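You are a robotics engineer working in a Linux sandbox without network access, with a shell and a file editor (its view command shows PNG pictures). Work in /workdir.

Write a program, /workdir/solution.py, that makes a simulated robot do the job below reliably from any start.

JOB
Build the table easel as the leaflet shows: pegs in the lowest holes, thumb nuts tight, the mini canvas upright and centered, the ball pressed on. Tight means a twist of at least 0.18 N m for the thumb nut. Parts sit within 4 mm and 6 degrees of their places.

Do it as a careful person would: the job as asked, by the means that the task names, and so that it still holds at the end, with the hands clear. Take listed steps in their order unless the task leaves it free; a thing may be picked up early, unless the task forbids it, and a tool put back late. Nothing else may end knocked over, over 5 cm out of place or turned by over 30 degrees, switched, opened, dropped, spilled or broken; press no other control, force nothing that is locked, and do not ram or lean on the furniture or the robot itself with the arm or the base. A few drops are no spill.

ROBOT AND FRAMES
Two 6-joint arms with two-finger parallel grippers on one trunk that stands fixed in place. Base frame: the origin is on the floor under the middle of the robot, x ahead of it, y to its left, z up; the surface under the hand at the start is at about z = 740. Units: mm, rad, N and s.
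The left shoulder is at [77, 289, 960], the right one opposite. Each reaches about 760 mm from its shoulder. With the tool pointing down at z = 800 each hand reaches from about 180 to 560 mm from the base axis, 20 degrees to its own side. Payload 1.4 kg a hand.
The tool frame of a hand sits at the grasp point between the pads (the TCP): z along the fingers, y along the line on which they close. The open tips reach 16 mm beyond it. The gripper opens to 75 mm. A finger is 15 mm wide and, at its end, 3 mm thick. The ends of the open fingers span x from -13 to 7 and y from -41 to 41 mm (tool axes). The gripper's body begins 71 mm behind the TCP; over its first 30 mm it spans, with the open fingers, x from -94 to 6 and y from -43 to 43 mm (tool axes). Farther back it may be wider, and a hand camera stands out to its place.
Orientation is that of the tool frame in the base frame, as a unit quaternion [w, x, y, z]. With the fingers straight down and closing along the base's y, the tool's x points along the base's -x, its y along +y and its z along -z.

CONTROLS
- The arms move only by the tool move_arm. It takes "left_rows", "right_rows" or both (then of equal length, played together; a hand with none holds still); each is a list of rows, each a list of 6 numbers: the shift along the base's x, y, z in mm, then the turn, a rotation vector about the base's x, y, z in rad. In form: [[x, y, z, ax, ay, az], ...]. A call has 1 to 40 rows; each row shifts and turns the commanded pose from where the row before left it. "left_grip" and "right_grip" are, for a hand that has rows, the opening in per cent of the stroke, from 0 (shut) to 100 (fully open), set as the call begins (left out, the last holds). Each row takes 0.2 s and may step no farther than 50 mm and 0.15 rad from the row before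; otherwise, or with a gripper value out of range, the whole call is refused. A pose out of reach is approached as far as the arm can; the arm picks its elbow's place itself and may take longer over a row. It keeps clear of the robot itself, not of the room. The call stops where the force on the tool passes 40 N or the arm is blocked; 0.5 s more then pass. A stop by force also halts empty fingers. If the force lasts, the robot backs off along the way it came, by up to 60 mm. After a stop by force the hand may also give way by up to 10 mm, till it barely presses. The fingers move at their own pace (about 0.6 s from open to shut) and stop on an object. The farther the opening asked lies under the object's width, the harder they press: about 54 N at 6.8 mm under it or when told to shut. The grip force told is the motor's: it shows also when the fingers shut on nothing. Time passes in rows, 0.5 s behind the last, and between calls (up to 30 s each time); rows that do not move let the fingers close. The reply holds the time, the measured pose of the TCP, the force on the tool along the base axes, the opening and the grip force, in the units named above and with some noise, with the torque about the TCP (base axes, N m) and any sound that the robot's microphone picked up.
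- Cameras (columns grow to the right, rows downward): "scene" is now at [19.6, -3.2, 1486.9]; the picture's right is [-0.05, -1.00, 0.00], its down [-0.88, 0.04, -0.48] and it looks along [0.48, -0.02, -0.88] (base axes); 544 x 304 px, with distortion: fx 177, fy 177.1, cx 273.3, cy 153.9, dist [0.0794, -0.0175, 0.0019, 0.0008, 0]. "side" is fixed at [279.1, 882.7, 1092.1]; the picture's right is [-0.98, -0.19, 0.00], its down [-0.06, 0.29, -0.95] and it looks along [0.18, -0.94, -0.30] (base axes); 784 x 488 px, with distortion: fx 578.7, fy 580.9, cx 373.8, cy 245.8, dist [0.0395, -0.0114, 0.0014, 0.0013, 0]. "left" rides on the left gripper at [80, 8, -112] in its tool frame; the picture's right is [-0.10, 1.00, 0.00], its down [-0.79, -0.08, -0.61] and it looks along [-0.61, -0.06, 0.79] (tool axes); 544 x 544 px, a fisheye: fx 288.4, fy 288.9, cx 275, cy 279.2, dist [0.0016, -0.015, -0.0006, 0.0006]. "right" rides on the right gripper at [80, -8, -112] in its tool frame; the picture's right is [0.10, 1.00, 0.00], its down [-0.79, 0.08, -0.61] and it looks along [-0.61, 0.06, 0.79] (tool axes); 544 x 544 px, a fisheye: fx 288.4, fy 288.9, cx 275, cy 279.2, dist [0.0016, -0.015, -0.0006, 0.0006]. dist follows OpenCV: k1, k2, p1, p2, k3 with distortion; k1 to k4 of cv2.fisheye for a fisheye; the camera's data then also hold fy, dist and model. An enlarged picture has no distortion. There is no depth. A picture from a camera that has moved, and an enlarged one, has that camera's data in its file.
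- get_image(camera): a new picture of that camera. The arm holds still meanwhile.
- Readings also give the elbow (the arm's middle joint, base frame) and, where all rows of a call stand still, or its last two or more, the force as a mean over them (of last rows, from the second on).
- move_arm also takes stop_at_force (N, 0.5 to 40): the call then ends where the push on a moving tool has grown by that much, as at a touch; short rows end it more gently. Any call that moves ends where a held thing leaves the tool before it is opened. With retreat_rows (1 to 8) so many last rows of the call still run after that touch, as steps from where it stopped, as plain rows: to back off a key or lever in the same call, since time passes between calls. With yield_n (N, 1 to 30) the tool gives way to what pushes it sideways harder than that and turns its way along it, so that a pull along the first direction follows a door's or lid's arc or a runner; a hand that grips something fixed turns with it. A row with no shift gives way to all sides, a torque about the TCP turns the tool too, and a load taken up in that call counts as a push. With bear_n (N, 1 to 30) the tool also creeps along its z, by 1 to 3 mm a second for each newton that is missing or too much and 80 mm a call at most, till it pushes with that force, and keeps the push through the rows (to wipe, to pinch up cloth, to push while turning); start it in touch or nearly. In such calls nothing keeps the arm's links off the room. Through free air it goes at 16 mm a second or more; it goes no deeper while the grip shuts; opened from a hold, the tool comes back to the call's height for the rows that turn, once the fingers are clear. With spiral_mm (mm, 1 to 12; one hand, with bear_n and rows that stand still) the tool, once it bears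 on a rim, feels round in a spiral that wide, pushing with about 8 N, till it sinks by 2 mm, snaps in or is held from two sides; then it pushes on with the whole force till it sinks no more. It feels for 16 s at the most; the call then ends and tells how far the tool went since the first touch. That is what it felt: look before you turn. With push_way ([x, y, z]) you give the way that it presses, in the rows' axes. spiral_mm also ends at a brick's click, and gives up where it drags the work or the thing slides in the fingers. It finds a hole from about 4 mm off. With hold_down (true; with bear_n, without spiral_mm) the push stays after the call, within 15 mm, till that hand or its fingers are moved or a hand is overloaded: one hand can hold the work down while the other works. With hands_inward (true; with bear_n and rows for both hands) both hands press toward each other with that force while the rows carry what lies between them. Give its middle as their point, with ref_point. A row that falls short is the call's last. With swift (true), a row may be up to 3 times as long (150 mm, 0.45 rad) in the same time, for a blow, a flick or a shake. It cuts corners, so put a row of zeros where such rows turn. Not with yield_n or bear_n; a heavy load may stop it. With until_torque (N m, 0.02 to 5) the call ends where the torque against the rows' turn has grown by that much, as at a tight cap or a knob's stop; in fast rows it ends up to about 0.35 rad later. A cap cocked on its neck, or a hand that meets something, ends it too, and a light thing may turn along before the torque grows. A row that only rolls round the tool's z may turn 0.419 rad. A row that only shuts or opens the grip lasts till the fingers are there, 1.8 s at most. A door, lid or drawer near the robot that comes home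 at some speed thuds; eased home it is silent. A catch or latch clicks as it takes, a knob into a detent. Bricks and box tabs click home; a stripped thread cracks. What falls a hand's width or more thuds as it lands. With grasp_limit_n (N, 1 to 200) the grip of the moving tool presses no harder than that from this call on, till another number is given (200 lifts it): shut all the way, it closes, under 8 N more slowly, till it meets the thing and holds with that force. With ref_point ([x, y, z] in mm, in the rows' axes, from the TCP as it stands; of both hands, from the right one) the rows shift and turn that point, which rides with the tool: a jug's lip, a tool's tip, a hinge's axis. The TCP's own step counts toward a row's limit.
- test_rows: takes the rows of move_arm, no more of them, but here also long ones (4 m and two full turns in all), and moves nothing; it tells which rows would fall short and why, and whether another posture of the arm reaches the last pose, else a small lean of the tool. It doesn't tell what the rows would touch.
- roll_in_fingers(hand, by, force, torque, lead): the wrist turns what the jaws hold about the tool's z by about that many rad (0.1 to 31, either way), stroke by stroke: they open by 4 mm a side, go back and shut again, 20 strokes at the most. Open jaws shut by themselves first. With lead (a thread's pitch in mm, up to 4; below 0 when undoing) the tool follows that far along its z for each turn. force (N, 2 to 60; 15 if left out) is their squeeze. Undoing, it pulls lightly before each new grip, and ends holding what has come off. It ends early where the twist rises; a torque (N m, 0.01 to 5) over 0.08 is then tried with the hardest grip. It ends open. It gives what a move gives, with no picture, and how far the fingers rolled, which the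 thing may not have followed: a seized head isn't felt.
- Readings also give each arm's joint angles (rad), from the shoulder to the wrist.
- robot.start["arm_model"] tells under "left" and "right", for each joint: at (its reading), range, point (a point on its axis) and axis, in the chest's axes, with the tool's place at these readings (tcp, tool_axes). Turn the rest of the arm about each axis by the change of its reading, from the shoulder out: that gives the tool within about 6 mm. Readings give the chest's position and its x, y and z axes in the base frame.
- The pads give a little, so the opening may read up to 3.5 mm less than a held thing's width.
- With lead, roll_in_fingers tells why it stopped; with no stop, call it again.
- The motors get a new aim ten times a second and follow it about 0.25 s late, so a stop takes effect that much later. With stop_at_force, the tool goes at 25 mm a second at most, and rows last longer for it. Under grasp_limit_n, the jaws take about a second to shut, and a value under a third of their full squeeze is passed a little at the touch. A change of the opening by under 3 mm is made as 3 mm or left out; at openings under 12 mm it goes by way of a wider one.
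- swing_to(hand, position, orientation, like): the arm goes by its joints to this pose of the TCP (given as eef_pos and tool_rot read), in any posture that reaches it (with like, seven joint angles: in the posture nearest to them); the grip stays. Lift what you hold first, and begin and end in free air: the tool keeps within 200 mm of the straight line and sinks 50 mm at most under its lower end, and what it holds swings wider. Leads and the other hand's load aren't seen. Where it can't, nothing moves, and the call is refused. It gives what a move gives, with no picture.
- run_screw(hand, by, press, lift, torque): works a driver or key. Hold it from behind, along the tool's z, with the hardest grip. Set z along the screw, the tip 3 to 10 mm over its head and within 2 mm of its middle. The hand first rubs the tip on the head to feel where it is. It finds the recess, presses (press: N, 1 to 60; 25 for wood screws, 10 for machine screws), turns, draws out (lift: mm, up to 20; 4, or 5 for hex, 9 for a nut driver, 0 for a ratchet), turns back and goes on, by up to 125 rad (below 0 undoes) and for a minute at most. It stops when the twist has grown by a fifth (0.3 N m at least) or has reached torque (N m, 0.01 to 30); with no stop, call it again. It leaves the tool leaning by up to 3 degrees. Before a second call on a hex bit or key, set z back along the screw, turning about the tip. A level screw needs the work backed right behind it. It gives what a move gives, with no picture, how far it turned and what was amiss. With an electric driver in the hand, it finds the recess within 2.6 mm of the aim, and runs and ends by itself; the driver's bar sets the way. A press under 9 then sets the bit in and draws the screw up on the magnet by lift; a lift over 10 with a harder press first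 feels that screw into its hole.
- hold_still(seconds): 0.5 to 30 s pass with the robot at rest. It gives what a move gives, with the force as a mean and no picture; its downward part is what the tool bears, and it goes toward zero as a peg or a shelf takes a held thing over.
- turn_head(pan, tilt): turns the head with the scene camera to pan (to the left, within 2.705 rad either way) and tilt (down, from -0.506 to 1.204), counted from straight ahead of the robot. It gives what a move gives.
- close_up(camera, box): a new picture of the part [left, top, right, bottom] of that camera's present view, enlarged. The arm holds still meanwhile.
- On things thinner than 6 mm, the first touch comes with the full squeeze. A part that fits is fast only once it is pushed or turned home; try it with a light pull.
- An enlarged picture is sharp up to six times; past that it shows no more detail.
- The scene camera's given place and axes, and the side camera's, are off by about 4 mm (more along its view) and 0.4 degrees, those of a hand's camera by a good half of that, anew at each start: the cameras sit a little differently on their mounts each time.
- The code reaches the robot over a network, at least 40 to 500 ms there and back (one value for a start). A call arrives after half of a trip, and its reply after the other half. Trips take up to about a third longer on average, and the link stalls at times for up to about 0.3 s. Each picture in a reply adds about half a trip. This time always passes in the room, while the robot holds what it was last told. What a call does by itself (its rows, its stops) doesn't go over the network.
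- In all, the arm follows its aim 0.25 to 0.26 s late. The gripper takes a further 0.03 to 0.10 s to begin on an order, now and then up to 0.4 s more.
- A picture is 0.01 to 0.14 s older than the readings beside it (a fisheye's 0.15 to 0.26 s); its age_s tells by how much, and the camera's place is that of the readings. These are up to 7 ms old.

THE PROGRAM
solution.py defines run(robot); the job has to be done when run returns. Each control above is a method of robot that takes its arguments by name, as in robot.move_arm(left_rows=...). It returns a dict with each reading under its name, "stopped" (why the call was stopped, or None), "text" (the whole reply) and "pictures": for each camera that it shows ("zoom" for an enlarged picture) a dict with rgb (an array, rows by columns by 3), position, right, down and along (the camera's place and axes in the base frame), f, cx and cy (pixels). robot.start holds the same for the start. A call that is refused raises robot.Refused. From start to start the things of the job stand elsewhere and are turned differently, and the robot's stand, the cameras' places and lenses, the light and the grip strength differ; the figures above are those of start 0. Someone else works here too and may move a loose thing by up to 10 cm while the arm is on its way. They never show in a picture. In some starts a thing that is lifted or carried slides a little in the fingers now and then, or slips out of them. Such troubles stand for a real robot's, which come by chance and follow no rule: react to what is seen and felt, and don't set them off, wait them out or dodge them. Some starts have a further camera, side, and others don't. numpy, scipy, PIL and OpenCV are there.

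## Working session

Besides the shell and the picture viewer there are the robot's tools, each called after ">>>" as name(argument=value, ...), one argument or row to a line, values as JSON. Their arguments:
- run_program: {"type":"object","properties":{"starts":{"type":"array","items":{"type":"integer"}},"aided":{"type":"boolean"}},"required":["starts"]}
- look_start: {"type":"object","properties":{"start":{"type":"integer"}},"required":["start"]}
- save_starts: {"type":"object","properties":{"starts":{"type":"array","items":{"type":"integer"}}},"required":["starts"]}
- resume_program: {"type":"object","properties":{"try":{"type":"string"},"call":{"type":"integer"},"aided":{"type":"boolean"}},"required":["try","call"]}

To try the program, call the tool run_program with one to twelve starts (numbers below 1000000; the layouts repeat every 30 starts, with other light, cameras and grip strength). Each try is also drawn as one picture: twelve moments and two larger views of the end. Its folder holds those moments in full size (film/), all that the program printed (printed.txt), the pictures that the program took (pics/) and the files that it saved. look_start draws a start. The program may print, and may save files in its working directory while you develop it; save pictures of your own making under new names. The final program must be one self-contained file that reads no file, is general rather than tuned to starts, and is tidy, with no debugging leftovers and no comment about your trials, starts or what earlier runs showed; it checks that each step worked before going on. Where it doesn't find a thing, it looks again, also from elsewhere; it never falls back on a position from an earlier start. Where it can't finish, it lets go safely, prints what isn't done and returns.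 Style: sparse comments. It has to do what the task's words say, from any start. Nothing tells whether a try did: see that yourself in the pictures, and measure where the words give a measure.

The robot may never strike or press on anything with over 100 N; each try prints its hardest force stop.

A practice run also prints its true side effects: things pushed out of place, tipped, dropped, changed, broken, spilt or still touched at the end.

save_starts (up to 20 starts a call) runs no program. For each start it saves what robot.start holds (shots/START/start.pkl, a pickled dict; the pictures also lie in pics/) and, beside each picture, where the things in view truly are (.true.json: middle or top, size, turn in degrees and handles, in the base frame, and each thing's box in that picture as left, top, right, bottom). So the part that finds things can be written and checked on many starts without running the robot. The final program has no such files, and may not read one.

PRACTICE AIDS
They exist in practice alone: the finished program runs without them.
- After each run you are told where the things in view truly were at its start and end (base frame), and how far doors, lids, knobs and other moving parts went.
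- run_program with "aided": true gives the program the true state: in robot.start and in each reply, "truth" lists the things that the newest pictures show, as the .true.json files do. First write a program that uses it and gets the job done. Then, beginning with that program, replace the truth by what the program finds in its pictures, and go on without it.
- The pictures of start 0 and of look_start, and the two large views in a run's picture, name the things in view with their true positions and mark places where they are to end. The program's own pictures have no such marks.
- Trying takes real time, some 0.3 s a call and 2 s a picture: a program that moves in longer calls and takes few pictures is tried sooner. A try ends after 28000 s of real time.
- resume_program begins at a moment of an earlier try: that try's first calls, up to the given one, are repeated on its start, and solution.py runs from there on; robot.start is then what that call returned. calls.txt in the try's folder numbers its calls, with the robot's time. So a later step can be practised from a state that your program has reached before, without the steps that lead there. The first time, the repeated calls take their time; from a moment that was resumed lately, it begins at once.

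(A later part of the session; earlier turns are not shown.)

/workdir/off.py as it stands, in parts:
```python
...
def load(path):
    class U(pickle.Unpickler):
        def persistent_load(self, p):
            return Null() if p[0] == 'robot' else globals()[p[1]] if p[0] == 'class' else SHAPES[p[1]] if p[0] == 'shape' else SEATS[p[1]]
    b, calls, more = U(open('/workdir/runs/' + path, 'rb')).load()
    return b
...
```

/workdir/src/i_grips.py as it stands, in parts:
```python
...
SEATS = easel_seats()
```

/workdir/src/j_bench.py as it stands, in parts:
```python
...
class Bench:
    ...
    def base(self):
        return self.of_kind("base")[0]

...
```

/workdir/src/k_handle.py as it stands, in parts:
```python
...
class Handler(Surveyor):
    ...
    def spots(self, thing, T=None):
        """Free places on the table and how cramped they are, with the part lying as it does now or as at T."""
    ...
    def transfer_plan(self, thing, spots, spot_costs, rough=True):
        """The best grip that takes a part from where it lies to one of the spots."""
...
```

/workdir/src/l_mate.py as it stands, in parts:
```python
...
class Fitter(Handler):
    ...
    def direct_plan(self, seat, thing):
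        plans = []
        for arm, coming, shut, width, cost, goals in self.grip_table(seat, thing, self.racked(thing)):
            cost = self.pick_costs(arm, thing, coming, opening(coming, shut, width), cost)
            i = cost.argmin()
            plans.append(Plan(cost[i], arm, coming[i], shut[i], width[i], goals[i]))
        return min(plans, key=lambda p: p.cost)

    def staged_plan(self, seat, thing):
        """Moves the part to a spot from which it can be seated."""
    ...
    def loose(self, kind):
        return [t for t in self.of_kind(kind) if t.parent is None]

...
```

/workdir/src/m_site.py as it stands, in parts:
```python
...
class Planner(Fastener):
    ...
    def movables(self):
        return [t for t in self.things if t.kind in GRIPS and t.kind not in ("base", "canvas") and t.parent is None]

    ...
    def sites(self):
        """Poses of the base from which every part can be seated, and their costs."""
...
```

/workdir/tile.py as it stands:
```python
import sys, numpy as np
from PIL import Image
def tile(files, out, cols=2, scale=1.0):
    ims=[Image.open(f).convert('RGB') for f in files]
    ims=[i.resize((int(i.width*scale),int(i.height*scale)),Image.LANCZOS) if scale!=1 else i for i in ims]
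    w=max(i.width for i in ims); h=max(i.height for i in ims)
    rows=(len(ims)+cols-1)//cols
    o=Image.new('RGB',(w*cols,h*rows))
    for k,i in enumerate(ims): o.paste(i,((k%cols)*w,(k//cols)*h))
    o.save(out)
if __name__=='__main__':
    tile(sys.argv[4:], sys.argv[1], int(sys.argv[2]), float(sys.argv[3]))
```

```bash
cd /workdir && cat src/n_build.py src/j_survey.py
```

```text
# ---------------------------------------------------------------- the job

# How far a part may stand out from its seat, and how far a nut or the ball may before it is made fast.
HIGHEST = dict(upright=1.6, peg=2.6, ledge=2, rail=1.6, nut=2.5, mast=2, canvas=2.2, clamp=2.5, ball=2.5)
HIGHEST_LOOSE = dict(nut=8.5, ball=4.5)


class Builder(Planner):
    def prepare(self):
        for arm in self.arms:
            self.aim_camera(arm)
            arm.follow([PARKED])
        self.first_survey()
        self.base().loosen()
        for arm in self.arms:
            self.calibrate(arm)
            self.park(arm)
        self.align_head()
        self.search()

    def line_up(self, arm, seat):
        """Brings the held part before its seat and returns the pose to seat it in."""
        thing = arm.held
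        for _ in range(3):
            cost, P = self.seat_costs(arm, seat, thing, inv(thing.local())[None], np.array([arm.gap]),
                                      self.guide(seat), -2.5)
            log("line up", cost)
            if cost[0] >= NEVER:
                raise Trouble(f"the {thing.kind} is held badly")
            before = thing.local()
            self.go(arm, arm.joints(self.tool_at(arm, seat, P[0], seat.travel + 18))[0])
            self.check_hold(arm)
            slid = gap_between(before, thing.local())
            if norm(slid[:3]) + 100 * norm(slid[3:]) < 8:
                break
        return P[0]

    def lead_in(self, arm, seat, P, mouths):
        self.at_seat = seat, P
        for mouth in mouths:
            self.thread(arm, seat, P, mouth)
        if seat.kind in HIGHEST_LOOSE:
            arm.slide(self.tool_at(arm, seat, P, 3 if seat.kind == "nut" else 0), 3, trust=0)
        else:
            self.send_home(arm, seat, P)
        self.release(arm, seat, P)
        self.withdraw(arm)
        self.at_seat = None
        self.find_seated(arm, seat, RIVALS)
        self.dismiss_eye()

    def insert(self, seat):
        arm = next((a for a in self.arms if a.held), None) or self.fetch(seat)
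        P = self.line_up(arm, seat)
        self.post_eye(arm, seat, P, seat.mouths[0])
        self.sight(arm, seat, P, seat.mouths[0], 14 if seat.kind == "canvas" else 8)
        save(f"{SEATS.index(seat)}h", self, P=P)
        self.lead_in(arm, seat, P, seat.mouths)

    def reseat(self, seat, afresh):
        """Takes hold of a part that doesn't sit as it should and works it home, if need be from the start."""
        thing, P = self.seated[seat], seat.poses[0]
        plan = self.direct_plan(seat, thing)
        arm = plan.arm
        log("RESEAT", seat.kind, arm.hand, plan.cost, afresh)
        if plan.cost >= NEVER:
            raise Trouble(f"the {seat.kind} can't be taken hold of again")
        self.park(self.other(arm))
        self.go(arm, arm.joints(self.approach(thing.world() @ plan.shut)[2])[0], plan.gap)
        for step in (1, 0):
            self.find_seated(arm, seat)
            arm.slide(self.approach(thing.world() @ plan.shut)[step], 6, trust=0.4)
        self.close_on(thing, plan)
        del self.seated[seat]
        self.at_seat = seat, P
        self.post_eye(arm, seat, P, 10)
        out = self.sight(arm, seat, P, 10, 8)[1]
        mouths = [m for m in seat.mouths if m < out + 2 or afresh and m == seat.mouths[-1]]
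        self.lead_in(arm, seat, P, [] if self.covered(seat) else mouths)

    def covered(self, seat):
        return any(s in self.seated and s.kind != seat.kind for s in SEATS[SEATS.index(seat):])

    def astray(self, seat):
        d = self.offset(self.seated[seat], seat, seat.poses[0])
        if seat.kind == "canvas":
            return abs(d[0]) > 2.3 or abs(d[1]) > 4 or norm(d[3:]) > 5 * DEG
        return norm(np.cross(d[:3], seat.out)) > 5 or norm(np.cross(d[3:], seat.out)) > 7 * DEG

    def sits_well(self, seat):
        loose = seat.kind in HIGHEST_LOOSE and seat not in self.fastened
        return self.height(seat) < (HIGHEST_LOOSE if loose else HIGHEST)[seat.kind] and not self.astray(seat)

    def adopt(self, seat):
        """Looks whether a part that is lost or in doubt is in its place."""
        if seat not in self.seated:
            thing = new_thing(seat.kind, self.guide(seat) @ seat.poses[0])
            self.seated[seat] = thing.put(inv(self.base().world()) @ thing.T, self.base())
            self.things.append(thing)
        self.seated[seat].doubted = False
        if not self.inspect(seat):
            self.things.remove(self.seated.pop(seat))
            self.survey()

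    def install(self, seat):
        lost = seat not in self.seated and not self.loose(seat.kind) and not any(a.held for a in self.arms)
        if lost or seat in self.seated and self.seated[seat].doubted:
            self.adopt(seat)
        if seat not in self.seated:
            if seat.kind == "canvas":
                self.clear(self.lane())
            self.insert(seat)
        self.put_right(seat)
        if seat.kind in HIGHEST_LOOSE and seat not in self.fastened:
            (self.tighten if seat.kind == "nut" else self.press)(seat)

    def put_right(self, seat):
        for attempt in range(3):
            if self.sits_well(seat) or self.inspect(seat) and self.sits_well(seat):
                return
            if seat in self.fastened:
                self.fastened.remove(seat)
            else:
                self.reseat(seat, attempt > 0 or seat.kind != "canvas" and self.astray(seat))
        if not self.sits_well(seat):
            raise Trouble(f"the {seat.kind} doesn't sit in its place")

    def check(self, seat):
        if seat in self.seated and not self.inspect(seat):
            raise Trouble(f"the {seat.kind} can't be made out in its place")
        self.install(seat)

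    def lay_down(self, arm):
        thing = arm.held
        rest = min(resting(thing.kind), key=lambda T: -T[2, :3] @ thing.taken_from[2, :3])
        spots, cost = self.spots(thing, rest if thing.kind == "canvas" else thing.taken_from)
        runs = self.approach(spots @ inv(thing.local()))
        cost = cost + self.reach_cost(arm, runs)
        best = np.argsort(cost)[:60]
        bodies = [t for t in self.things if t is not thing] + self.fixtures
        cost = cost[best] + self.room_cost(arm, runs[best], np.full(len(best), min(75, arm.gap + 13)), bodies)
        self.put_down(arm, spots[best[cost.argmin()]])

    def back_out(self, arm, seat, P):
        """Draws the held part off the easel; leaves it there if it bears other parts or doesn't come."""
        way, out = self.guide(seat)[:3, :3] @ seat.out, self.offset(arm.held, seat, P)[:3] @ seat.out
        if not self.covered(seat):
            arm.slide(moved(arm.T, way * max(0, seat.travel + 10 - out)), 5, stop_at_force=18)
        if self.covered(seat) or self.offset(arm.held, seat, P)[:3] @ seat.out < seat.mouths[0] - 3:
            self.release(arm, seat, P)
            self.seated[seat].doubted = True

    def free_hands(self, keep=()):
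        """Draws the hands back from the work and lays down what they hold, save the kinds to keep."""
        for arm in sorted(self.arms, key=lambda a: a.held is None):
            if arm.held and arm.gap < 2:
                self.things.remove(arm.held)
                arm.held = None
            if arm.held is None and arm.gap < KNOB_GAP - 2:
                arm.set_gap(KNOB_GAP)
            if arm.held and self.at_seat:
                self.back_out(arm, *self.at_seat)
            self.withdraw(arm)
        self.eye = self.at_seat = None
        for arm in self.arms:
            if arm.held and arm.held.kind not in keep:
                self.park(self.other(arm))
                self.lay_down(arm)

    def persist(self, step, attempts):
        for attempt in range(attempts):
            try:
                if attempt:
                    self.free_hands(["canvas"] * (attempt % 3 > 0))
                    self.survey()
                return step()
            except (Trouble, ValueError, self.robot.Refused) as trouble:
                log("TROUBLE", trouble, "" if isinstance(trouble, Trouble) else traceback.format_exc())
                save(f"t{self.robot.calls}", self)
                if attempt == attempts - 1:
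                    raise

    def steps(self):
        """What there is to do, and how often each step may be tried."""
        checked = [s for s in SEATS if s.kind in ("canvas", "clamp", "ball")]
        return ([("finding the parts", self.prepare, 1), ("setting the base down", self.make_site, 8)]
                + [(f"fitting the {s.kind}", partial(self.install, s), 8) for s in SEATS]
                + [("putting the canvas holder back", self.restore_holder, 4)]
                + [(f"checking the {s.kind}", partial(self.check, s), 3) for s in checked])

    def stand_back(self):
        for step in (self.free_hands, *(partial(self.drop_gently, arm) for arm in self.arms),
                     *(partial(self.park, arm) for arm in self.arms)):
            try:
                step()
            except Exception as trouble:
                print(f"While standing back: {trouble}")

    def drop_gently(self, arm):
        """Lowers what is still held till it rests on something, and lets go."""
        if arm.held:
            arm.slide(moved(arm.T, (TABLE - apply(arm.held.world(), arm.held.shape.verts)[:, 2].min()) * EZ), 5,
                      stop_at_force=8)
            self.let_go(arm)
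            self.withdraw(arm)


def run(robot):
    builder = Builder(robot)
    steps = builder.steps()
    try:
        while steps:
            builder.persist(*steps[0][1:])
            del steps[0]
    except Exception as trouble:
        print(f"Stopped: {trouble}. Not done: {', '.join(name for name, _, _ in steps)}.")
    else:
        print("The easel is built.")
    builder.stand_back()


# ---------------------------------------------------------------- keeping track of where things are

CUBE = np.array([(x, y, z) for x in (-1, 1) for y in (-1, 1) for z in (-1, 1)], float)
STAND = SHAPES["holder"].hulls + [hull + (0, 0, 6) for hull in SHAPES["canvas"].hulls]


class Surveyor(Bench):
    def aim_head(self, pan):
        self.robot.turn_head(pan=pan, tilt=1.07)
        whole = View(self.robot.get_image(camera="scene")["pictures"]["scene"])
        uv = whole.project([(x, y, TABLE) for x in (170, 900) for y in (-560, 740)])
        low, high = np.maximum(uv.min(0), 4), np.minimum(uv.max(0), (whole.w - 5, whole.h - 5))
        half = (high - low) / 2
        self.tiles = [[int(v) for v in np.r_[low + half * k - 4, low + half * k + half + 4]]
                      for k in ((0, 0), (0, 1), (1, 0), (1, 1))]
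        self.head = Node(whole.T)

    def overview(self):
        for arm in self.arms:
            self.park(arm)
        self.overview_views = [View(self.robot.close_up(camera="scene", box=box)["pictures"]["zoom"]) for box in self.tiles]
        for view in self.overview_views:
            view.node = self.head
        return Plot(self.overview_views)

    def mask_room(self, plot, beyond=0):
        plot.unknown |= ((GROUND[..., 0] < self.edge - beyond) | (GROUND[..., 1] < self.ends[0])
                         | (GROUND[..., 1] > self.ends[1]))
        for body in self.fixtures + self.hands():
            plot.cover(body, 0)
        plot.unknown |= plot.outline(PLATFORM.shape.hulls[:1], np.eye(4))
        for arm in self.arms:
            balls = limb_balls(arm, *arm.links(arm.q[None])[:2])[0]
            plot.unknown |= plot.outline([c + 0.7 * r * CUBE for c, r in zip(balls, LIMB_RADII) if c[2] + r < plot.eye[2]],
                                         np.eye(4))

    def first_survey(self):
        for pan in (0, 0.2, -0.2):
            self.things, self.fixtures = [], []
            self.aim_head(pan)
            plot = self.overview()
            self.edge, *self.ends = plot.table_limits()
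            self.mask_room(plot)
            self.find_stand(plot)
            self.fixtures = [body for body in [plot.leaflet()] if body]
            self.mask_room(plot)
            self.find_missing(plot)
            if self.of_kind("base") and self.of_kind("holder"):
                return
        raise Trouble("the base or the canvas holder can't be found")

    def find_stand(self, plot):
        """Finds the canvas standing in its holder."""
        found = plot.matches(STAND, shift(z=TABLE), plot.tinted[BLUE] | plot.tinted[BLACK] | plot.tinted[WHITE])
        log("stand", found and found[0][0])
        if not found or found[0][0] < 0.5:
            return False
        T = found[0][1]
        facing = np.sign((plot.eye - T[:3, 3]) @ T[:3, 1])
        face = plot.outline([np.array([(x, 9 * facing, z) for x in (-80, 80) for z in (45, 140)])], T)
        painted = (plot.tinted[BLUE] | plot.tinted[BLACK])[face].mean() > 0.4
        T = T @ turn(EZ, math.pi * (painted == (facing > 0)))
        stand = [new_thing("holder", T, 5, 2), new_thing("canvas", T @ shift(z=6), 5, 2)]
        fit = Fit(plot.views, stand, [], 10)
        if self.things and fit.quality(stand[1]) < 0.6:
            return False
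        self.things = [t for t in self.things if t.kind not in ("holder", "canvas")] + stand
        for thing in stand:
            thing.put(thing.local(), play=lying_play(T, 4, 1.5))
            plot.cover(thing, 4)
        return True

    def missing(self):
        return [kind for kind, n in KIT.items() for _ in range(n - len(self.of_kind(kind)))]

    def find_missing(self, plot):
        for kind in self.missing():
            thing = plot.find(kind, self.things + self.hands())
            log("found", kind, thing and middle(thing))
            if thing:
                self.things.append(thing)
                plot.cover(thing)

    def align_head(self):
        """Brings the first survey into line with what the hands have seen since."""
        self.head.loosen([5, 5, 6, 0.6, 0.6, 0.6])
        for reach in (16, 5):
            fit = Fit(self.overview_views, self.things, [], reach, 2)
        log("head", self.head.play @ self.head.x / MM_DEG, [round(fit.quality(t), 2) for t in self.things])
        for node in fit.nodes:
            fit.keep(node)
        self.head.loosen()

    def confirm(self, plot, group):
        """Checks that a thing, with what hangs on it, is where it was thought to be or hidden from view."""
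        thing = group[0]
        if np.mean([plot.share(t, plot.unknown) for t in group]) > 0.6:
            return not thing.doubted
        for t in group[1:]:
            t.loosen()
        thing.put(thing.local(), play=lying_play(thing.local(), 4, 400 / thing.shape.radius))
        for reach in (10, 4):
            fit = Fit(plot.views, group, self.things + self.hands(), reach, 2)
        tinted = plot.share(thing, plot.tinted[thing.shape.tint] | plot.tinted[BLACK] | plot.unknown)
        log("confirm", thing.kind, round(fit.quality(thing), 2), round(tinted, 2))
        good = fit.quality(thing) > (0.8 if thing.doubted else 0.62) and (tinted > 0.6 or len(group) > 1 or thing.kind == "canvas")
        thing.put(thing.local() if good else thing.T, play=lying_play(thing.T, 3, 1))
        return good

    def survey(self):
        """Looks over the table again and finds what has moved."""
        plot = self.overview()
        self.mask_room(plot)
        lying = [t for t in self.things if t.parent is None]
        if all(t in lying for t in self.of_kind("canvas")) and self.find_stand(plot):
            lying = [t for t in lying if t in self.things]
        for thing in sorted(lying, key=lambda t: -t.shape.radius):
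            group = [thing] + [t for t in self.things if t.parent is thing]
            if not self.confirm(plot, group):
                if len(group) > 1 or thing.kind == "holder":
                    self.relocate(plot, group)
                else:
                    self.things.remove(thing)
                    continue
            thing.doubted = False
            for t in group:
                plot.cover(t)
        self.find_missing(plot)
        self.search()

    def relocate(self, plot, group):
        hulls = [apply(inv(group[0].world()) @ t.world(), hull) for t in group for hull in t.shape.hulls]
        patch = np.any([plot.tinted[t.shape.tint] for t in group], 0) | plot.tinted[BLUE] * (len(group) > 10)
        found = plot.matches(hulls, shift(z=TABLE), patch)
        if found and found[0][0] > 0.5:
            group[0].put(found[0][1])
            self.confirm(plot, group)

    def search(self):
        """Looks with the hands into the places that the head can't see."""
        xs, ys = np.meshgrid(np.arange(self.edge - 30, 800, 22), np.arange(self.ends[0] + 10, self.ends[1], 22))
        ground = np.c_[xs.ravel(), ys.ravel(), np.full(xs.size, TABLE + 7)]
        bodies = self.things + self.fixtures + [PLATFORM]
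        ground = ground[np.min([b.shape.distance(apply(inv(b.world()), ground)) for b in self.fixtures + [PLATFORM]], 0) > 0]
        need = np.where(in_view(self.head.world(), ground, bodies + self.hands(), 0), 0.02, 1.0)
        for _ in range(8):
            if not set(self.missing()) - {"block"}:
                return
            options = []
            for arm in self.arms:
                aims = ground[self.rng.choice(len(ground), 12, p=need / need.sum())]
                q = np.vstack([self.viewpoints(arm, aim, 120, 260, 420, 1.5)[:6] for aim in aims])
                for qi in q[self.space(arm).gaps(q) > 35] if len(q) else []:
                    C = arm.links(qi)[2] @ arm.lens.T
                    seen = in_view(C, ground, bodies + [Node(C @ inv(arm.lens.T), shape=arm.fingers.shape)], 0.7)
                    seen &= norm(ground - C[:3, 3], axis=1) < 480
                    options.append((need @ seen, arm, qi, seen))
            _, arm, q, seen = max(options, key=lambda o: o[0])
            self.go(arm, q)
            view = arm.snap()
            arm.tool.loosen()
            plot = Plot([view])
            self.mask_room(plot, 40)
            for thing in self.things:
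                plot.cover(thing, 4)
            self.find_missing(plot)
            need[seen] *= 0.05
            self.park(arm)


def in_view(C, points, bodies, cone):
    own = apply(inv(C), points)
    depth = norm(own, axis=1)
    return (first_hit(bodies, C, own / depth[:, None])[0] > depth - 2) & (own[:, 2] > cone * depth)
```

```bash
cd /workdir && cat off.py part.sh seg.sh summ.sh; ls runs | tail -15; ./part.sh 036_start8 11 | cut -c1-260 | head -80
```

```text
exec(open('/workdir/fake.py').read())
from PIL import Image
class Null:
    calls=0
    class Refused(Exception): pass
def save(*a,**k): pass
def load(path):
    class U(pickle.Unpickler):
        def persistent_load(self, p):
            return Null() if p[0] == 'robot' else globals()[p[1]] if p[0] == 'class' else SHAPES[p[1]] if p[0] == 'shape' else SEATS[p[1]]
    b, calls, more = U(open('/workdir/runs/' + path, 'rb')).load()
    return b
def pic_of(d,call):
    calls=[l.split() for l in open(f'/workdir/runs/{d}/calls.txt')]
    pc=[int(c[0]) for c in calls if c[3] in('close_up','get_image')]
    pics=sorted([p for p in glob.glob(f'/workdir/runs/{d}/pics/*.png') if not p.split('/')[-1].startswith('000_')],key=lambda p:int(p.split('/')[-1].split('_')[0]))
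    p=dict(zip(pc[len(pc)-len(pics):],pics))[call]
    j=json.load(open(p[:-4]+'.json')); j['rgb']=np.array(Image.open(p).convert('RGB'))
    return View(j)
def write(*ims): cv2.imwrite('/workdir/tmp/a.png',np.hstack(ims)[...,::-1])
#!/bin/bash
# part.sh dir n [from [count]] : log of step n, short
cd /workdir; a=$(grep -n "^CLOCK $(($2-1)) " runs/$1/log.txt | cut -d: -f1); z=$(grep -n "^CLOCK $2 " runs/$1/log.txt | cut -d: -f1); z=${z:-99999}
./seg.sh $1 $((a+1)) $z | sed -e 's/watch [a-z]* \[[a-z]* \([0-9.]*\).*/q\1/' -e 's/\([0-9]\.[0-9]\)[0-9]/\1/g' -e 's/ sight / /' -e 's/\[\[.*//' | awk '/^(w[0-9]*)? q/{q=$NF;next}{print $0, q; q=""}' | grep -v -e '^stand' | cut -c1-120 | tail -n +${3:-1} | head -${4:-60}
#!/bin/bash
# seg.sh dir from to : filtered log lines
cd /workdir; sed -n "$2,$3p" runs/$1/log.txt | grep -v -e '^   try' -e '^found' -e '^confirm' -e '^eye' -e 'move_arm stops so far: [0-9]*, the hardest at [0-9]* N$' ${4:+-e '^   watch'} | sed -e "s/\[array.*//" -e "s/[(),']//g" -e 's/np.float64//' -e 's/  */ /g' | awk '/shown/{s=$2;next}{print (s? "w" s:"") $0; s=""}' | cut -c1-170
#!/bin/bash
# summ.sh NNN : one short block per start
cd /workdir; for d in runs/$1_*; do echo "== $d miss $(grep -c ^MISS $d/log.txt) stir $(grep -c ^STIR $d/log.txt) jam $(grep -c ^JAM $d/log.txt) staged $(grep -c ^put $d/log.txt) calls $(wc -l < $d/calls.txt) last $(grep ^CLOCK $d/log.txt | tail -1 | cut -d" " -f2-5)"; grep -n -e ^TROUBLE -e ^RESEAT -e ^DONE -e Error -e 'left the tool' -e 'thud' $d/log.txt | cut -c1-110 | head -${2:-8}; grep ^VERDICT $d/log.txt; done
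033_start9
034_start6
035_start6
036_start0
036_start1
036_start10
036_start11
036_start12
036_start13
036_start2
036_start3
036_start4
036_start6
036_start8
036_start9
DIRECT ball right 0.6  
look ball 0.7 [1.2] [-0.0 3.0 0. 0. 0. -3.9 ] [ 0.0 -0.1 -0. 0.0 0. -0. ] 
look ball 0.6 [1.0] [ 0.7 -1.4 0. 0. 0. -0.5] [ 0.1 0.5 0.0 -0.0 -0. -0. ] 
at grip [-1.0 0.8 0.7 0.2 0.1 0.0] None [-4.8 -3.1 1.0] 
shut 23.8 26 [-3.7 -2.3 0.6 ] 
hold ball 0.7 [-0.6 0.0 0.5 -0.0 0.5 0.1] 23.8 
line up [0.] 
hold ball 0.6 [-0.1 -0.0 0.1 -0.2 0.9 0.2] 23.8 
hold ball 0.6 [ 6.1 1.9 -5.4 1.2 -4.7 -0.1] 23.8 
line up [0.] 
hold ball 0.7 [ 0.2 0.1 -0.3 0.1 -0.3 -0.0] 23.8 
w103 [-0.4 -2.0 27.1 -0.0 0.5 0.8] at 8.5 [-0.4 -0.1 0.4] q0.4
SAVED 11h call 704 
w104 [-0.2 0.8 14.3 0.0 0.2 -0.4] at 8.5 [0.5 0. 0. ] q0.4
w105 [ 0.1 -0.0 11.0 -0.1 0.0 -0.0] at 8.5 [1.4 1.5 1.7] q0.4
w106 [-0.6 -0.2 4.9 -0.2 0.5 -0.2] at 8.5 [-1.9 -3.6 -3. ] q0.4
 # 718 move_arm heard: thud thud thud 
 rivals [ 4.2 0. 9. 12. ] [0.1 0.1 0.1 0.1] 
w107 rivals [ 4.6 0. 9. 12. ] [0.1 0.1 0.1 0.1] q0.1
w108TROUBLE the ball isnt to be seen in its place  q0.1
SAVED t724 call 724 
 rivals [ 1.6 6. 9. 12. ] [0.1 0.1 0.1 0.1] 
w109 rivals [ 4.7 0. 9. 12. ] [0.1 0.1 0.1 0.1] q0.1
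w110 rivals [ 1.8 6. 9. 12. ] [0.1 0.0 0.0 0.0] q0.1
w111 rivals [ 2.1 0. 6. 9. 12. ] [0.1 0.1 0.0 0.0 0.0] q0.0
w112TROUBLE the ball cant be found  q0.0
SAVED t769 call 769 
 rivals [ 1.3 6. 9. 12. ] [0.0 0.0 0.0 0.0] 
w113 rivals [ 2.1 0. 6. 9. 12. ] [0.1 0.0 0.0 0.0 0.0] q0.0
w114 rivals [-0.5 3. 6. 9. 12. ] [0.1 0.1 0.1 0.1 0.1] q0.0
w115 rivals [-0.1 3. 6. 9. 12. ] [0.1 0.1 0.1 0.1 0.1] q0.0
w116TROUBLE the ball cant be found  q0.0
SAVED t838 call 838 
 rivals [ 1.2 6. 9. 12. ] [0.1 0.1 0.1 0.0] 
w117 rivals [ 1.3 6. 9. 12. ] [0.1 0.0 0.0 0.0] q0.1
w118 rivals [ 1.5 6. 9. 12. ] [0.1 0.0 0.1 0.1 ] q0.1
w119 rivals [ 2.3 0. 6. 9. 12. ] [0.1 0.1 0.0 0.0 0.1 ] q0.0
w120TROUBLE the ball cant be found  q0.0
SAVED t905 call 905 
 rivals [ 1.5 6. 9. 12. ] [0.1 0.1 0.0 0.0] 
w121 rivals [ 1.4 6. 9. 12. ] [0.1 0.0 0.0 0.0] q0.1
w122 rivals [-0.9 3. 6. 9. 12. ] [0.1 0.1 0.1 0.2 0.2] q0.1
w123 rivals [ 1.3 6. 9. 12. ] [0.1 0.1 0.2 0.2] q0.1
w124TROUBLE the ball cant be found  q0.1
SAVED t972 call 972 
 rivals [ 1.0 6. 9. 12. ] [0.1 0.0 0.0 0.0] 
w125 rivals [ 2.1 0. 6. 9. 12. ] [0.1 0.1 0.0 0.0 0.0] q0.0
w126 rivals [ 2.5 0. 6. 9. 12. ] [0.1 0.0 0.1 0.1 0.1] q0.0
w127 rivals [ 2.4 0. 6. 9. 12. ] [0.1 0.0 0.1 0.1 0.1] q0.1
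w128TROUBLE the ball cant be found  q0.1
SAVED t1038 call 1038 
 rivals [ 0.7 3. 6. 9. 12. ] [0.2 0.1 0.1 0.1 0.1] 
w129 rivals [-1.1 3. 6. 9. 12. ] [0.3 0.2 0.1 0.1 0.1] q0.1
w130 rivals [-0.6 3. 6. 9. 12. ] [0.1 0.1 0.0 0.1 0.1] q0.2
w131 rivals [-0.7 3. 6. 9. 12. ] [0.1 0.1 0.0 0.1 0.1] q0.0
w132TROUBLE the ball cant be found  q0.0
SAVED t1107 call 1107 
 rivals [-0.2 3. 6. 9. 12. ] [0.1 0.1 0.2 0.1 0.1] 
w133 rivals [ 0.2 3. 6. 9. 12. ] [0.1 0.1 0.1 0.1 0.1] q0.0
w134 rivals [-0.5 3. 6. 9. 12. ] [0.1 0.0 0.2 0.1 0.1 ] q0.1
```

```bash
cd /workdir && ./part.sh 036_start1 11 | cut -c1-260 | head -120
```

```text
DIRECT ball left 1000.0  
STAGED right 2.2 array[ 420.5 -417.2 739.9] 
look ball 0.7 [1.1] [ 2.2 1.1 0. 0. 0. -5.2 ] [ 0.2 -0.0 0.0 0. 0.0 0. ] 
look ball 0.6 [0.9] [0.1 0.1 0. 0. 0. 1.0] [ 0.1 -0.0 0.0 0. 0.0 0. ] 
at grip [ 1.1 -0.2 0.6 -0.0 -0.0 -0.4] None [-6.8 -1.0 1.0] 
shut 24.0 26 [ 3.3 0.8 -0.0] 
hold ball 0.7 [-1.5 -0.1 0.9 0.5 -1.6 0.0] 24.0 
 # 716 move_arm stopped in row 1 right hand: the held thing left the tool; the commanded pose is now the measured one 
TROUBLE the right arm was stopped: stopped in row 1 right hand: the held thing left the tool; the commanded pose is now 
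SAVED t716 call 716 
DIRECT ball right 0.3  
look ball 0.9 [1.4] [0.9 2.5 0. 0. 0. 4.3] [ 0.0 -0.1 0.0 0.0 0. -0. ] 
look ball 0.8 [1.2] [0.1 0.1 0. 0. 0. 2.1 ] [ 0.1 -0.0 0.2 0. 0. 0. ] 
at grip [-0.9 -0.2 1.4 -0.1 -0.0 -0.3] None [-1.9 0.9 1.1] 
shut 24.0 26 [-2.2 0.5 0.6] 
hold ball 0.7 [ 0.4 0.3 -0.2 0.0 0.0 -0.0] 24.0 
line up [0.] 
hold ball 0.6 [-0.2 0. 0.1 -0.0 -0.2 -0.1] 24.0 
hold ball 0.6 [ 4.4 0.3 -4.9 0.1 0.8 -0.0] 24.0 
hold ball 0.6 [-0.3 0.0 0.1 -0.0 -2.7 -0.1 ] 24.0 
w97 [ 1.2 -1.2 28.0 -2.6 -0.5 0.1] at 8.5 [ 0.5 -0.2 0.8] q0.5
SAVED 11h call 737 
w98 [ 0.3 0.9 14.2 0.4 -0.2 0.2 ] at 8.5 [0.8 1.4 0.7] q0.5
w99 [-0.2 0.9 12.6 -0.0 0.3 -0.0] at 8.5 [ 0. -1.1 1.7] q0.6
w100 [-0.1 0.7 12. -0.2 -0.2 -0.0] at 8.5 [-0.2 0.9 4.7] q0.6
w101 [-0.1 0.7 12.0 -1.7 -0.6 -0.2] at 8.5 [-1.2 1.6 13.3] q0.5
STIR 
w102 [ 1.3 -0.8 11.6 -0.8 -0.4 -0.3] at 8.5 [-2.3 -0.2 15.8 ] q0.5
MISS 
w103 [ 0.7 -2.7 12.3 0.4 0.4 0.3] at 8.5 [2. 0.2 4.6] q0.5
w104 [ 0.8 -2.8 12.4 0.4 -0.2 0.2] at 8.5 [1.7 1.7 5.6] q0.5
w105 [ 0.8 -2.9 12.1 -0.5 -0.2 -0.3] at 8.5 [0.5 1.3 7.4] q0.5
w106 [ 1.0 -2.8 12.1 -1.2 -0.9 -0.2] at 8.5 [-2.7 -0.6 13.7] q0.5
STIR 
w107 [ 2.8 -3. 12.0 -1.1 -0.5 -0.0] at 8.5 [-2.4 0.7 18.7] q0.5
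MISS 
w108 [-1.2 1.9 12.4 -0.2 0.3 -0.0] at 8.5 [0.8 0.7 4.6] q0.5
w109 [-0.9 1.6 12.6 -0.9 0.0 -0.4] at 8.5 [-3.6 -2.3 2.1] q0.5
w110 [-0.5 0.7 11.9 -0.8 -0.1 -0.2] at 8.5 [-3.9 -2.2 4. ] q0.5
w111 [ 0.1 -0.1 11.6 -0.5 -0.6 -0.4 ] at 8.5 [-1.7 0.7 18.7] q0.5
STIR 
w112 [ 3.4 -2.2 11.5 -0.8 -0.5 0.3] at 8.5 [-2.9 0.2 19.1 ] q0.5
MISS 
w113 [ 0.3 0.9 12.5 0.2 0.8 0.2] at 8.5 [0.5 0.3 2.9] q0.5
w114 [ 0.5 -3.2 11.6 -0.7 -1.0 -0.6] at 8.5 [-0.4 2.8 13.6] q0.5
STIR 
w115 [ 2.1 -4.0 11.9 -1.2 -0.7 0.3] at 8.5 [-1.6 -0.0 13.6] q0.5
MISS 
w116 [ 1.0 -1.7 12.2 0.0 0.5 -0.1] at 8.5 [0.9 1.9 6.4] q0.5
w117 [ 1.2 -2.1 12.1 -0.1 0.0 -0.1] at 8.5 [1. 1.5 6.8] q0.5
w118 [ 1.3 -2.4 11.8 -0.3 0.1 -0.0] at 8.5 [0.6 2.3 8.9] q0.5
w119 [ 1.6 -3.1 11.5 -0.6 -0.9 0.0] at 8.5 [-1.8 0.9 17.3] q0.5
STIR 
w120 [ 3.5 -3.8 12.1 -1.0 -0.8 0.0] at 8.5 [-2.9 -1.0 20. ] q0.5
MISS 
TROUBLE the ball doesnt go in  
SAVED t824 call 824 
 # 829 move_arm heard: thud thud stopped in row 19 right hand: the held thing left the tool; the commanded pose is now t
TROUBLE the right arm was stopped: stopped in row 19 right hand: the held thing left the tool; the commanded pose is now
SAVED t829 call 829 
```

```bash
cd /workdir && sed -n 695,726p runs/036_start8/calls.txt | cut -c1-150; python tile.py tmp/a.png 2 0.75 runs/036_start8/w10[3-8].jpg
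```

```text
695 1770.3 s move_arm
696 1770.7 s close_up
697 1780.2 s move_arm
698 1782.8 s move_arm
699 1783.1 s close_up
700 1789.3 s move_arm
701 1789.6 s close_up
702 1795.0 s move_arm
703 1795.4 s close_up
704 1795.9 s close_up
705 1798.1 s move_arm
706 1799.3 s move_arm
707 1800.5 s move_arm
708 1800.8 s close_up
709 1801.3 s close_up
710 1803.2 s move_arm
711 1803.5 s close_up
712 1804.0 s close_up
713 1806.5 s move_arm
714 1806.8 s close_up
715 1807.3 s close_up
716 1809.6 s move_arm
717 1810.6 s move_arm
718 1812.5 s move_arm
719 1814.3 s move_arm
720 1816.5 s move_arm
721 1816.8 s close_up
722 1817.3 s close_up
723 1820.0 s close_up
724 1820.4 s close_up
725 1825.0 s move_arm
726 1827.3 s move_arm
```

View /workdir/tmp/a.png

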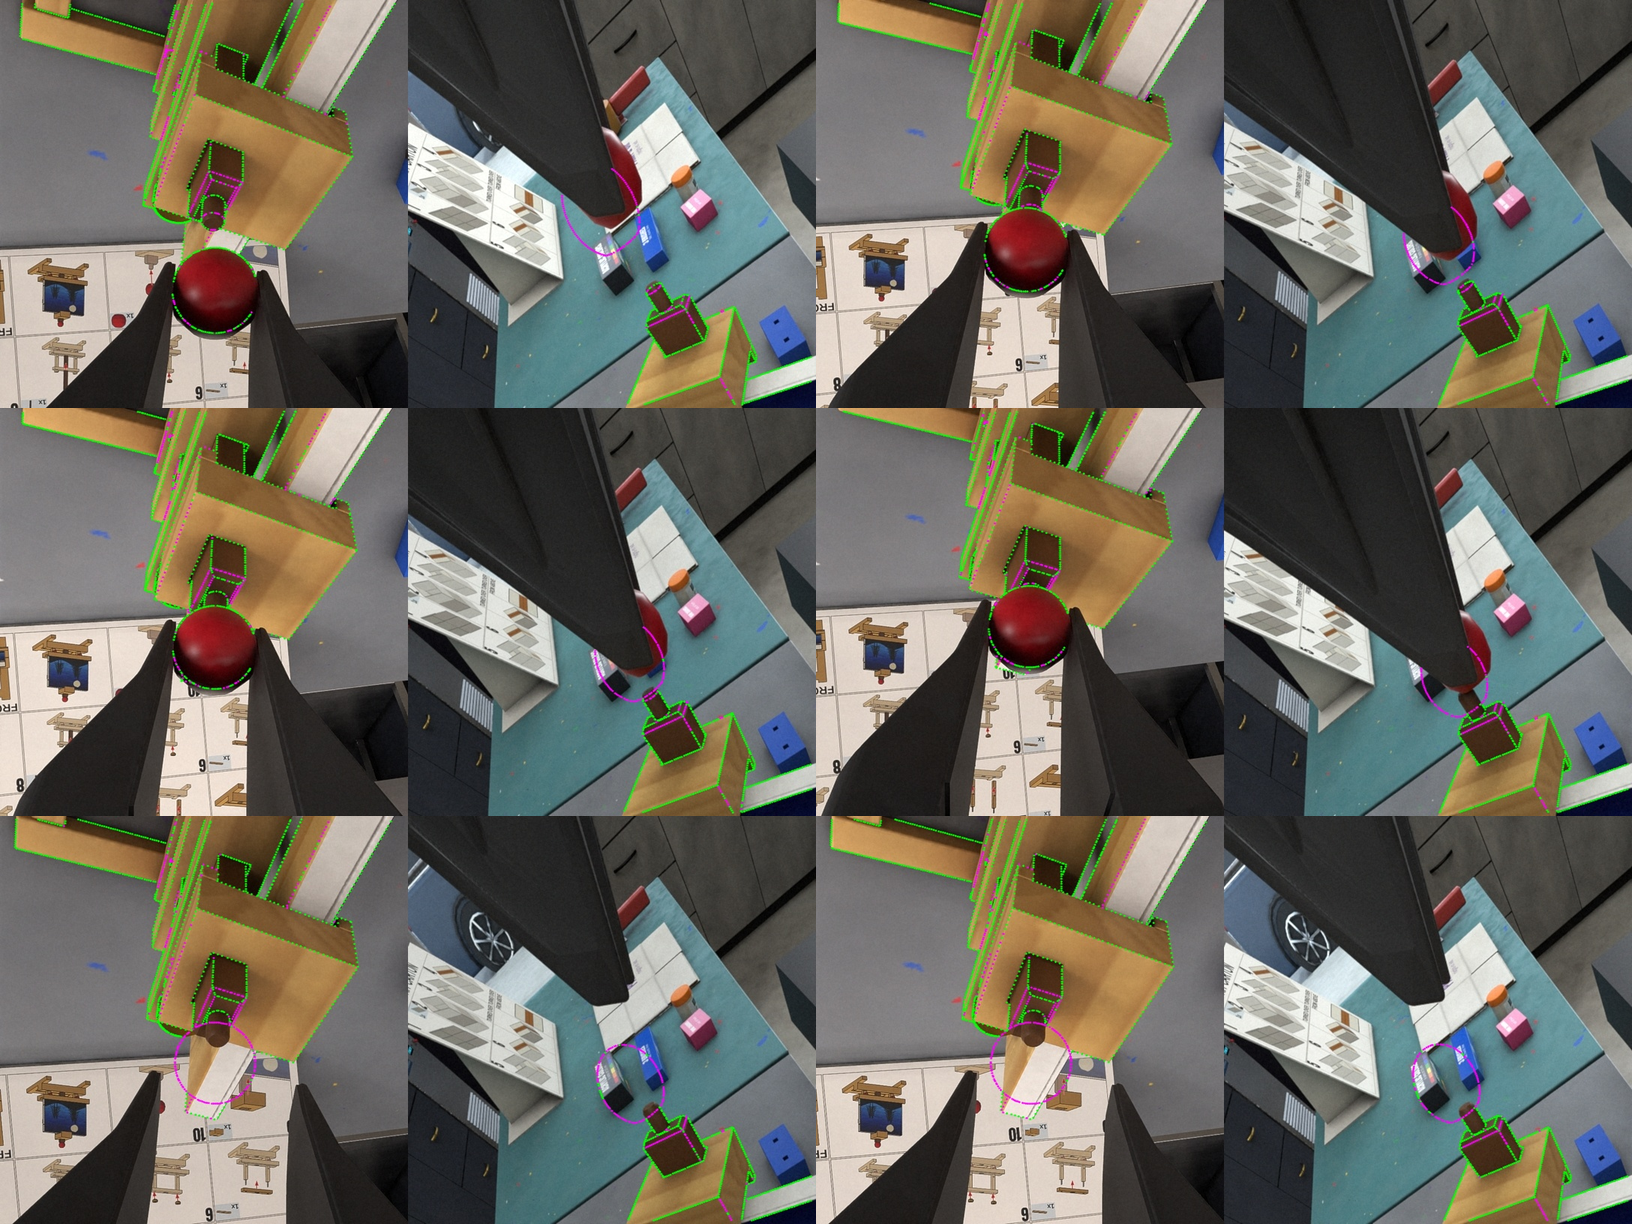

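```bash
cd /workdir && cat fake.py | head -30; cat > t_mem.py <<'EOF'
exec(open('/workdir/off.py').read())
import resource, sys, time
def rss(): return resource.getrusage(resource.RUSAGE_SELF).ru_maxrss//1024
print('start', rss())
what=sys.argv[1]
if what=='site':
    b=load('036_start12/state_p.pkl'); t=time.time(); T,c=b.sites(); print('sites', rss(), time.time()-t, c.min(), len(c))
    t=time.time(); p=b.transfer_plan(b.base(), T[:1], np.zeros(1)); print('transfer', rss(), time.time()-t, p and p.cost)
    b.site=T[0]
    for th in b.movables()[:9]:
        t=time.time(); spots,cr=b.spots(th); p=b.transfer_plan(th, spots[:60], cr[:60]); print(th.kind, rss(), round(time.time()-t,1), p and p.cost)
else:
    for n in (0,2,4,5,6,8,9,10,11):
        b=load(f'036_start12/state_{n}.pkl'); s=SEATS[n]; th=b.loose(s.kind)[0]
        t=time.time(); p=b.direct_plan(s,th); t1=time.time(); r1=rss(); q=b.staged_plan(s,th) if s.kind!='canvas' else None
        print(s.kind, round(p.cost,2), r1, round(t1-t,1), q and round(q.cost,2), rss(), round(time.time()-t1,1))
EOF
python t_mem.py site; python t_mem.py plan
```

```text
exec(open('/workdir/lib.py').read())
VERB=[False]
def log(*a):
    if VERB[0]: print(*a)
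def show(*a): pass
class FakeRobot:
    class Refused(Exception): pass
    def __init__(self,s):
        self.start=pickle.load(open(f'/workdir/shots/{s}/start.pkl','rb')); self.r={k:v for k,v in self.start.items() if k!='pictures'}; self.r['stopped']=None
        self.T={h:from_reading(self.start[h+'_eef_pos'],self.start[h+'_tool_rot']) for h in SIDE}; self.t=0
    def move_arm(self,**kw):
        for h in SIDE:
            for row in kw.get(h+'_rows',[]): self.T[h]=stepped(self.T[h],np.array(row)); self.t+=.2
            if h+'_grip' in kw: self.r[h+'_finger_gap']=kw[h+'_grip']*.75
            q=Rotation.from_matrix(self.T[h][:3,:3]).as_quat(); self.r[h+'_eef_pos']=self.T[h][:3,3]; self.r[h+'_tool_rot']=[q[3],*q[:3]]
        self.t+=.8
        return dict(self.r)
def fake(s,cls,seed=0):
    b=cls(FakeRobot(s)); rng=np.random.default_rng(seed*100+s)
    b.things=[new_thing(NAMES[t['name']],truth_pose(t),1,1) for t in layout(s)]
    x=b.of_kind('block')[0].T[0,3]+340; b.edge=x-435
    b.fixtures=[Node(np.eye(4),shape=Shape(WHITE).solid([(x+40+a,y,z) for y in (-400,300) for a,z in ((0,740),(150,1010),(250,740))]).done())]
    for a in b.arms:
        a.x=np.clip(rng.normal(size=24),-1.6,1.6)*(seed>0); a.foot,a.tip,a.offset,a.sag=a._unpack(a.x); a._locate(); a.follow([PARKED+a.offset])
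    return b
start 110
sites 1054 11.37399172782898 30.12596349386683 33
transfer 1054 0.17293763160705566 4.061409237005067
ledge 1054 0.9 0.0
rail 1054 0.5 0.5
clamp 1054 0.8 0.0
upright 1054 0.3 0.5
upright 1054 0.3 0.689245555336744
mast 1054 0.3 1.0
nut 1054 0.8 0.0
nut 1054 0.8 0.0
ball 1054 0.7 0.35084470842119847
start 111
upright 0.82 125 0.0 1.32 160 0.3
peg 1000.0 512 0.9 4.28 561 1.0
ledge 2.37 561 0.1 3.37 561 0.7
rail 0.5 561 0.1 1.0 561 0.5
nut 1.66 1253 2.4 1.66 1254 2.9
mast 2.72 1254 0.0 3.27 1254 0.3
canvas 6.4 1254 0.4 None 1254 0.0
clamp 1.92 1254 0.1 0.64 1254 0.8
ball 0.81 1254 1.8 1.16 1254 2.6
```

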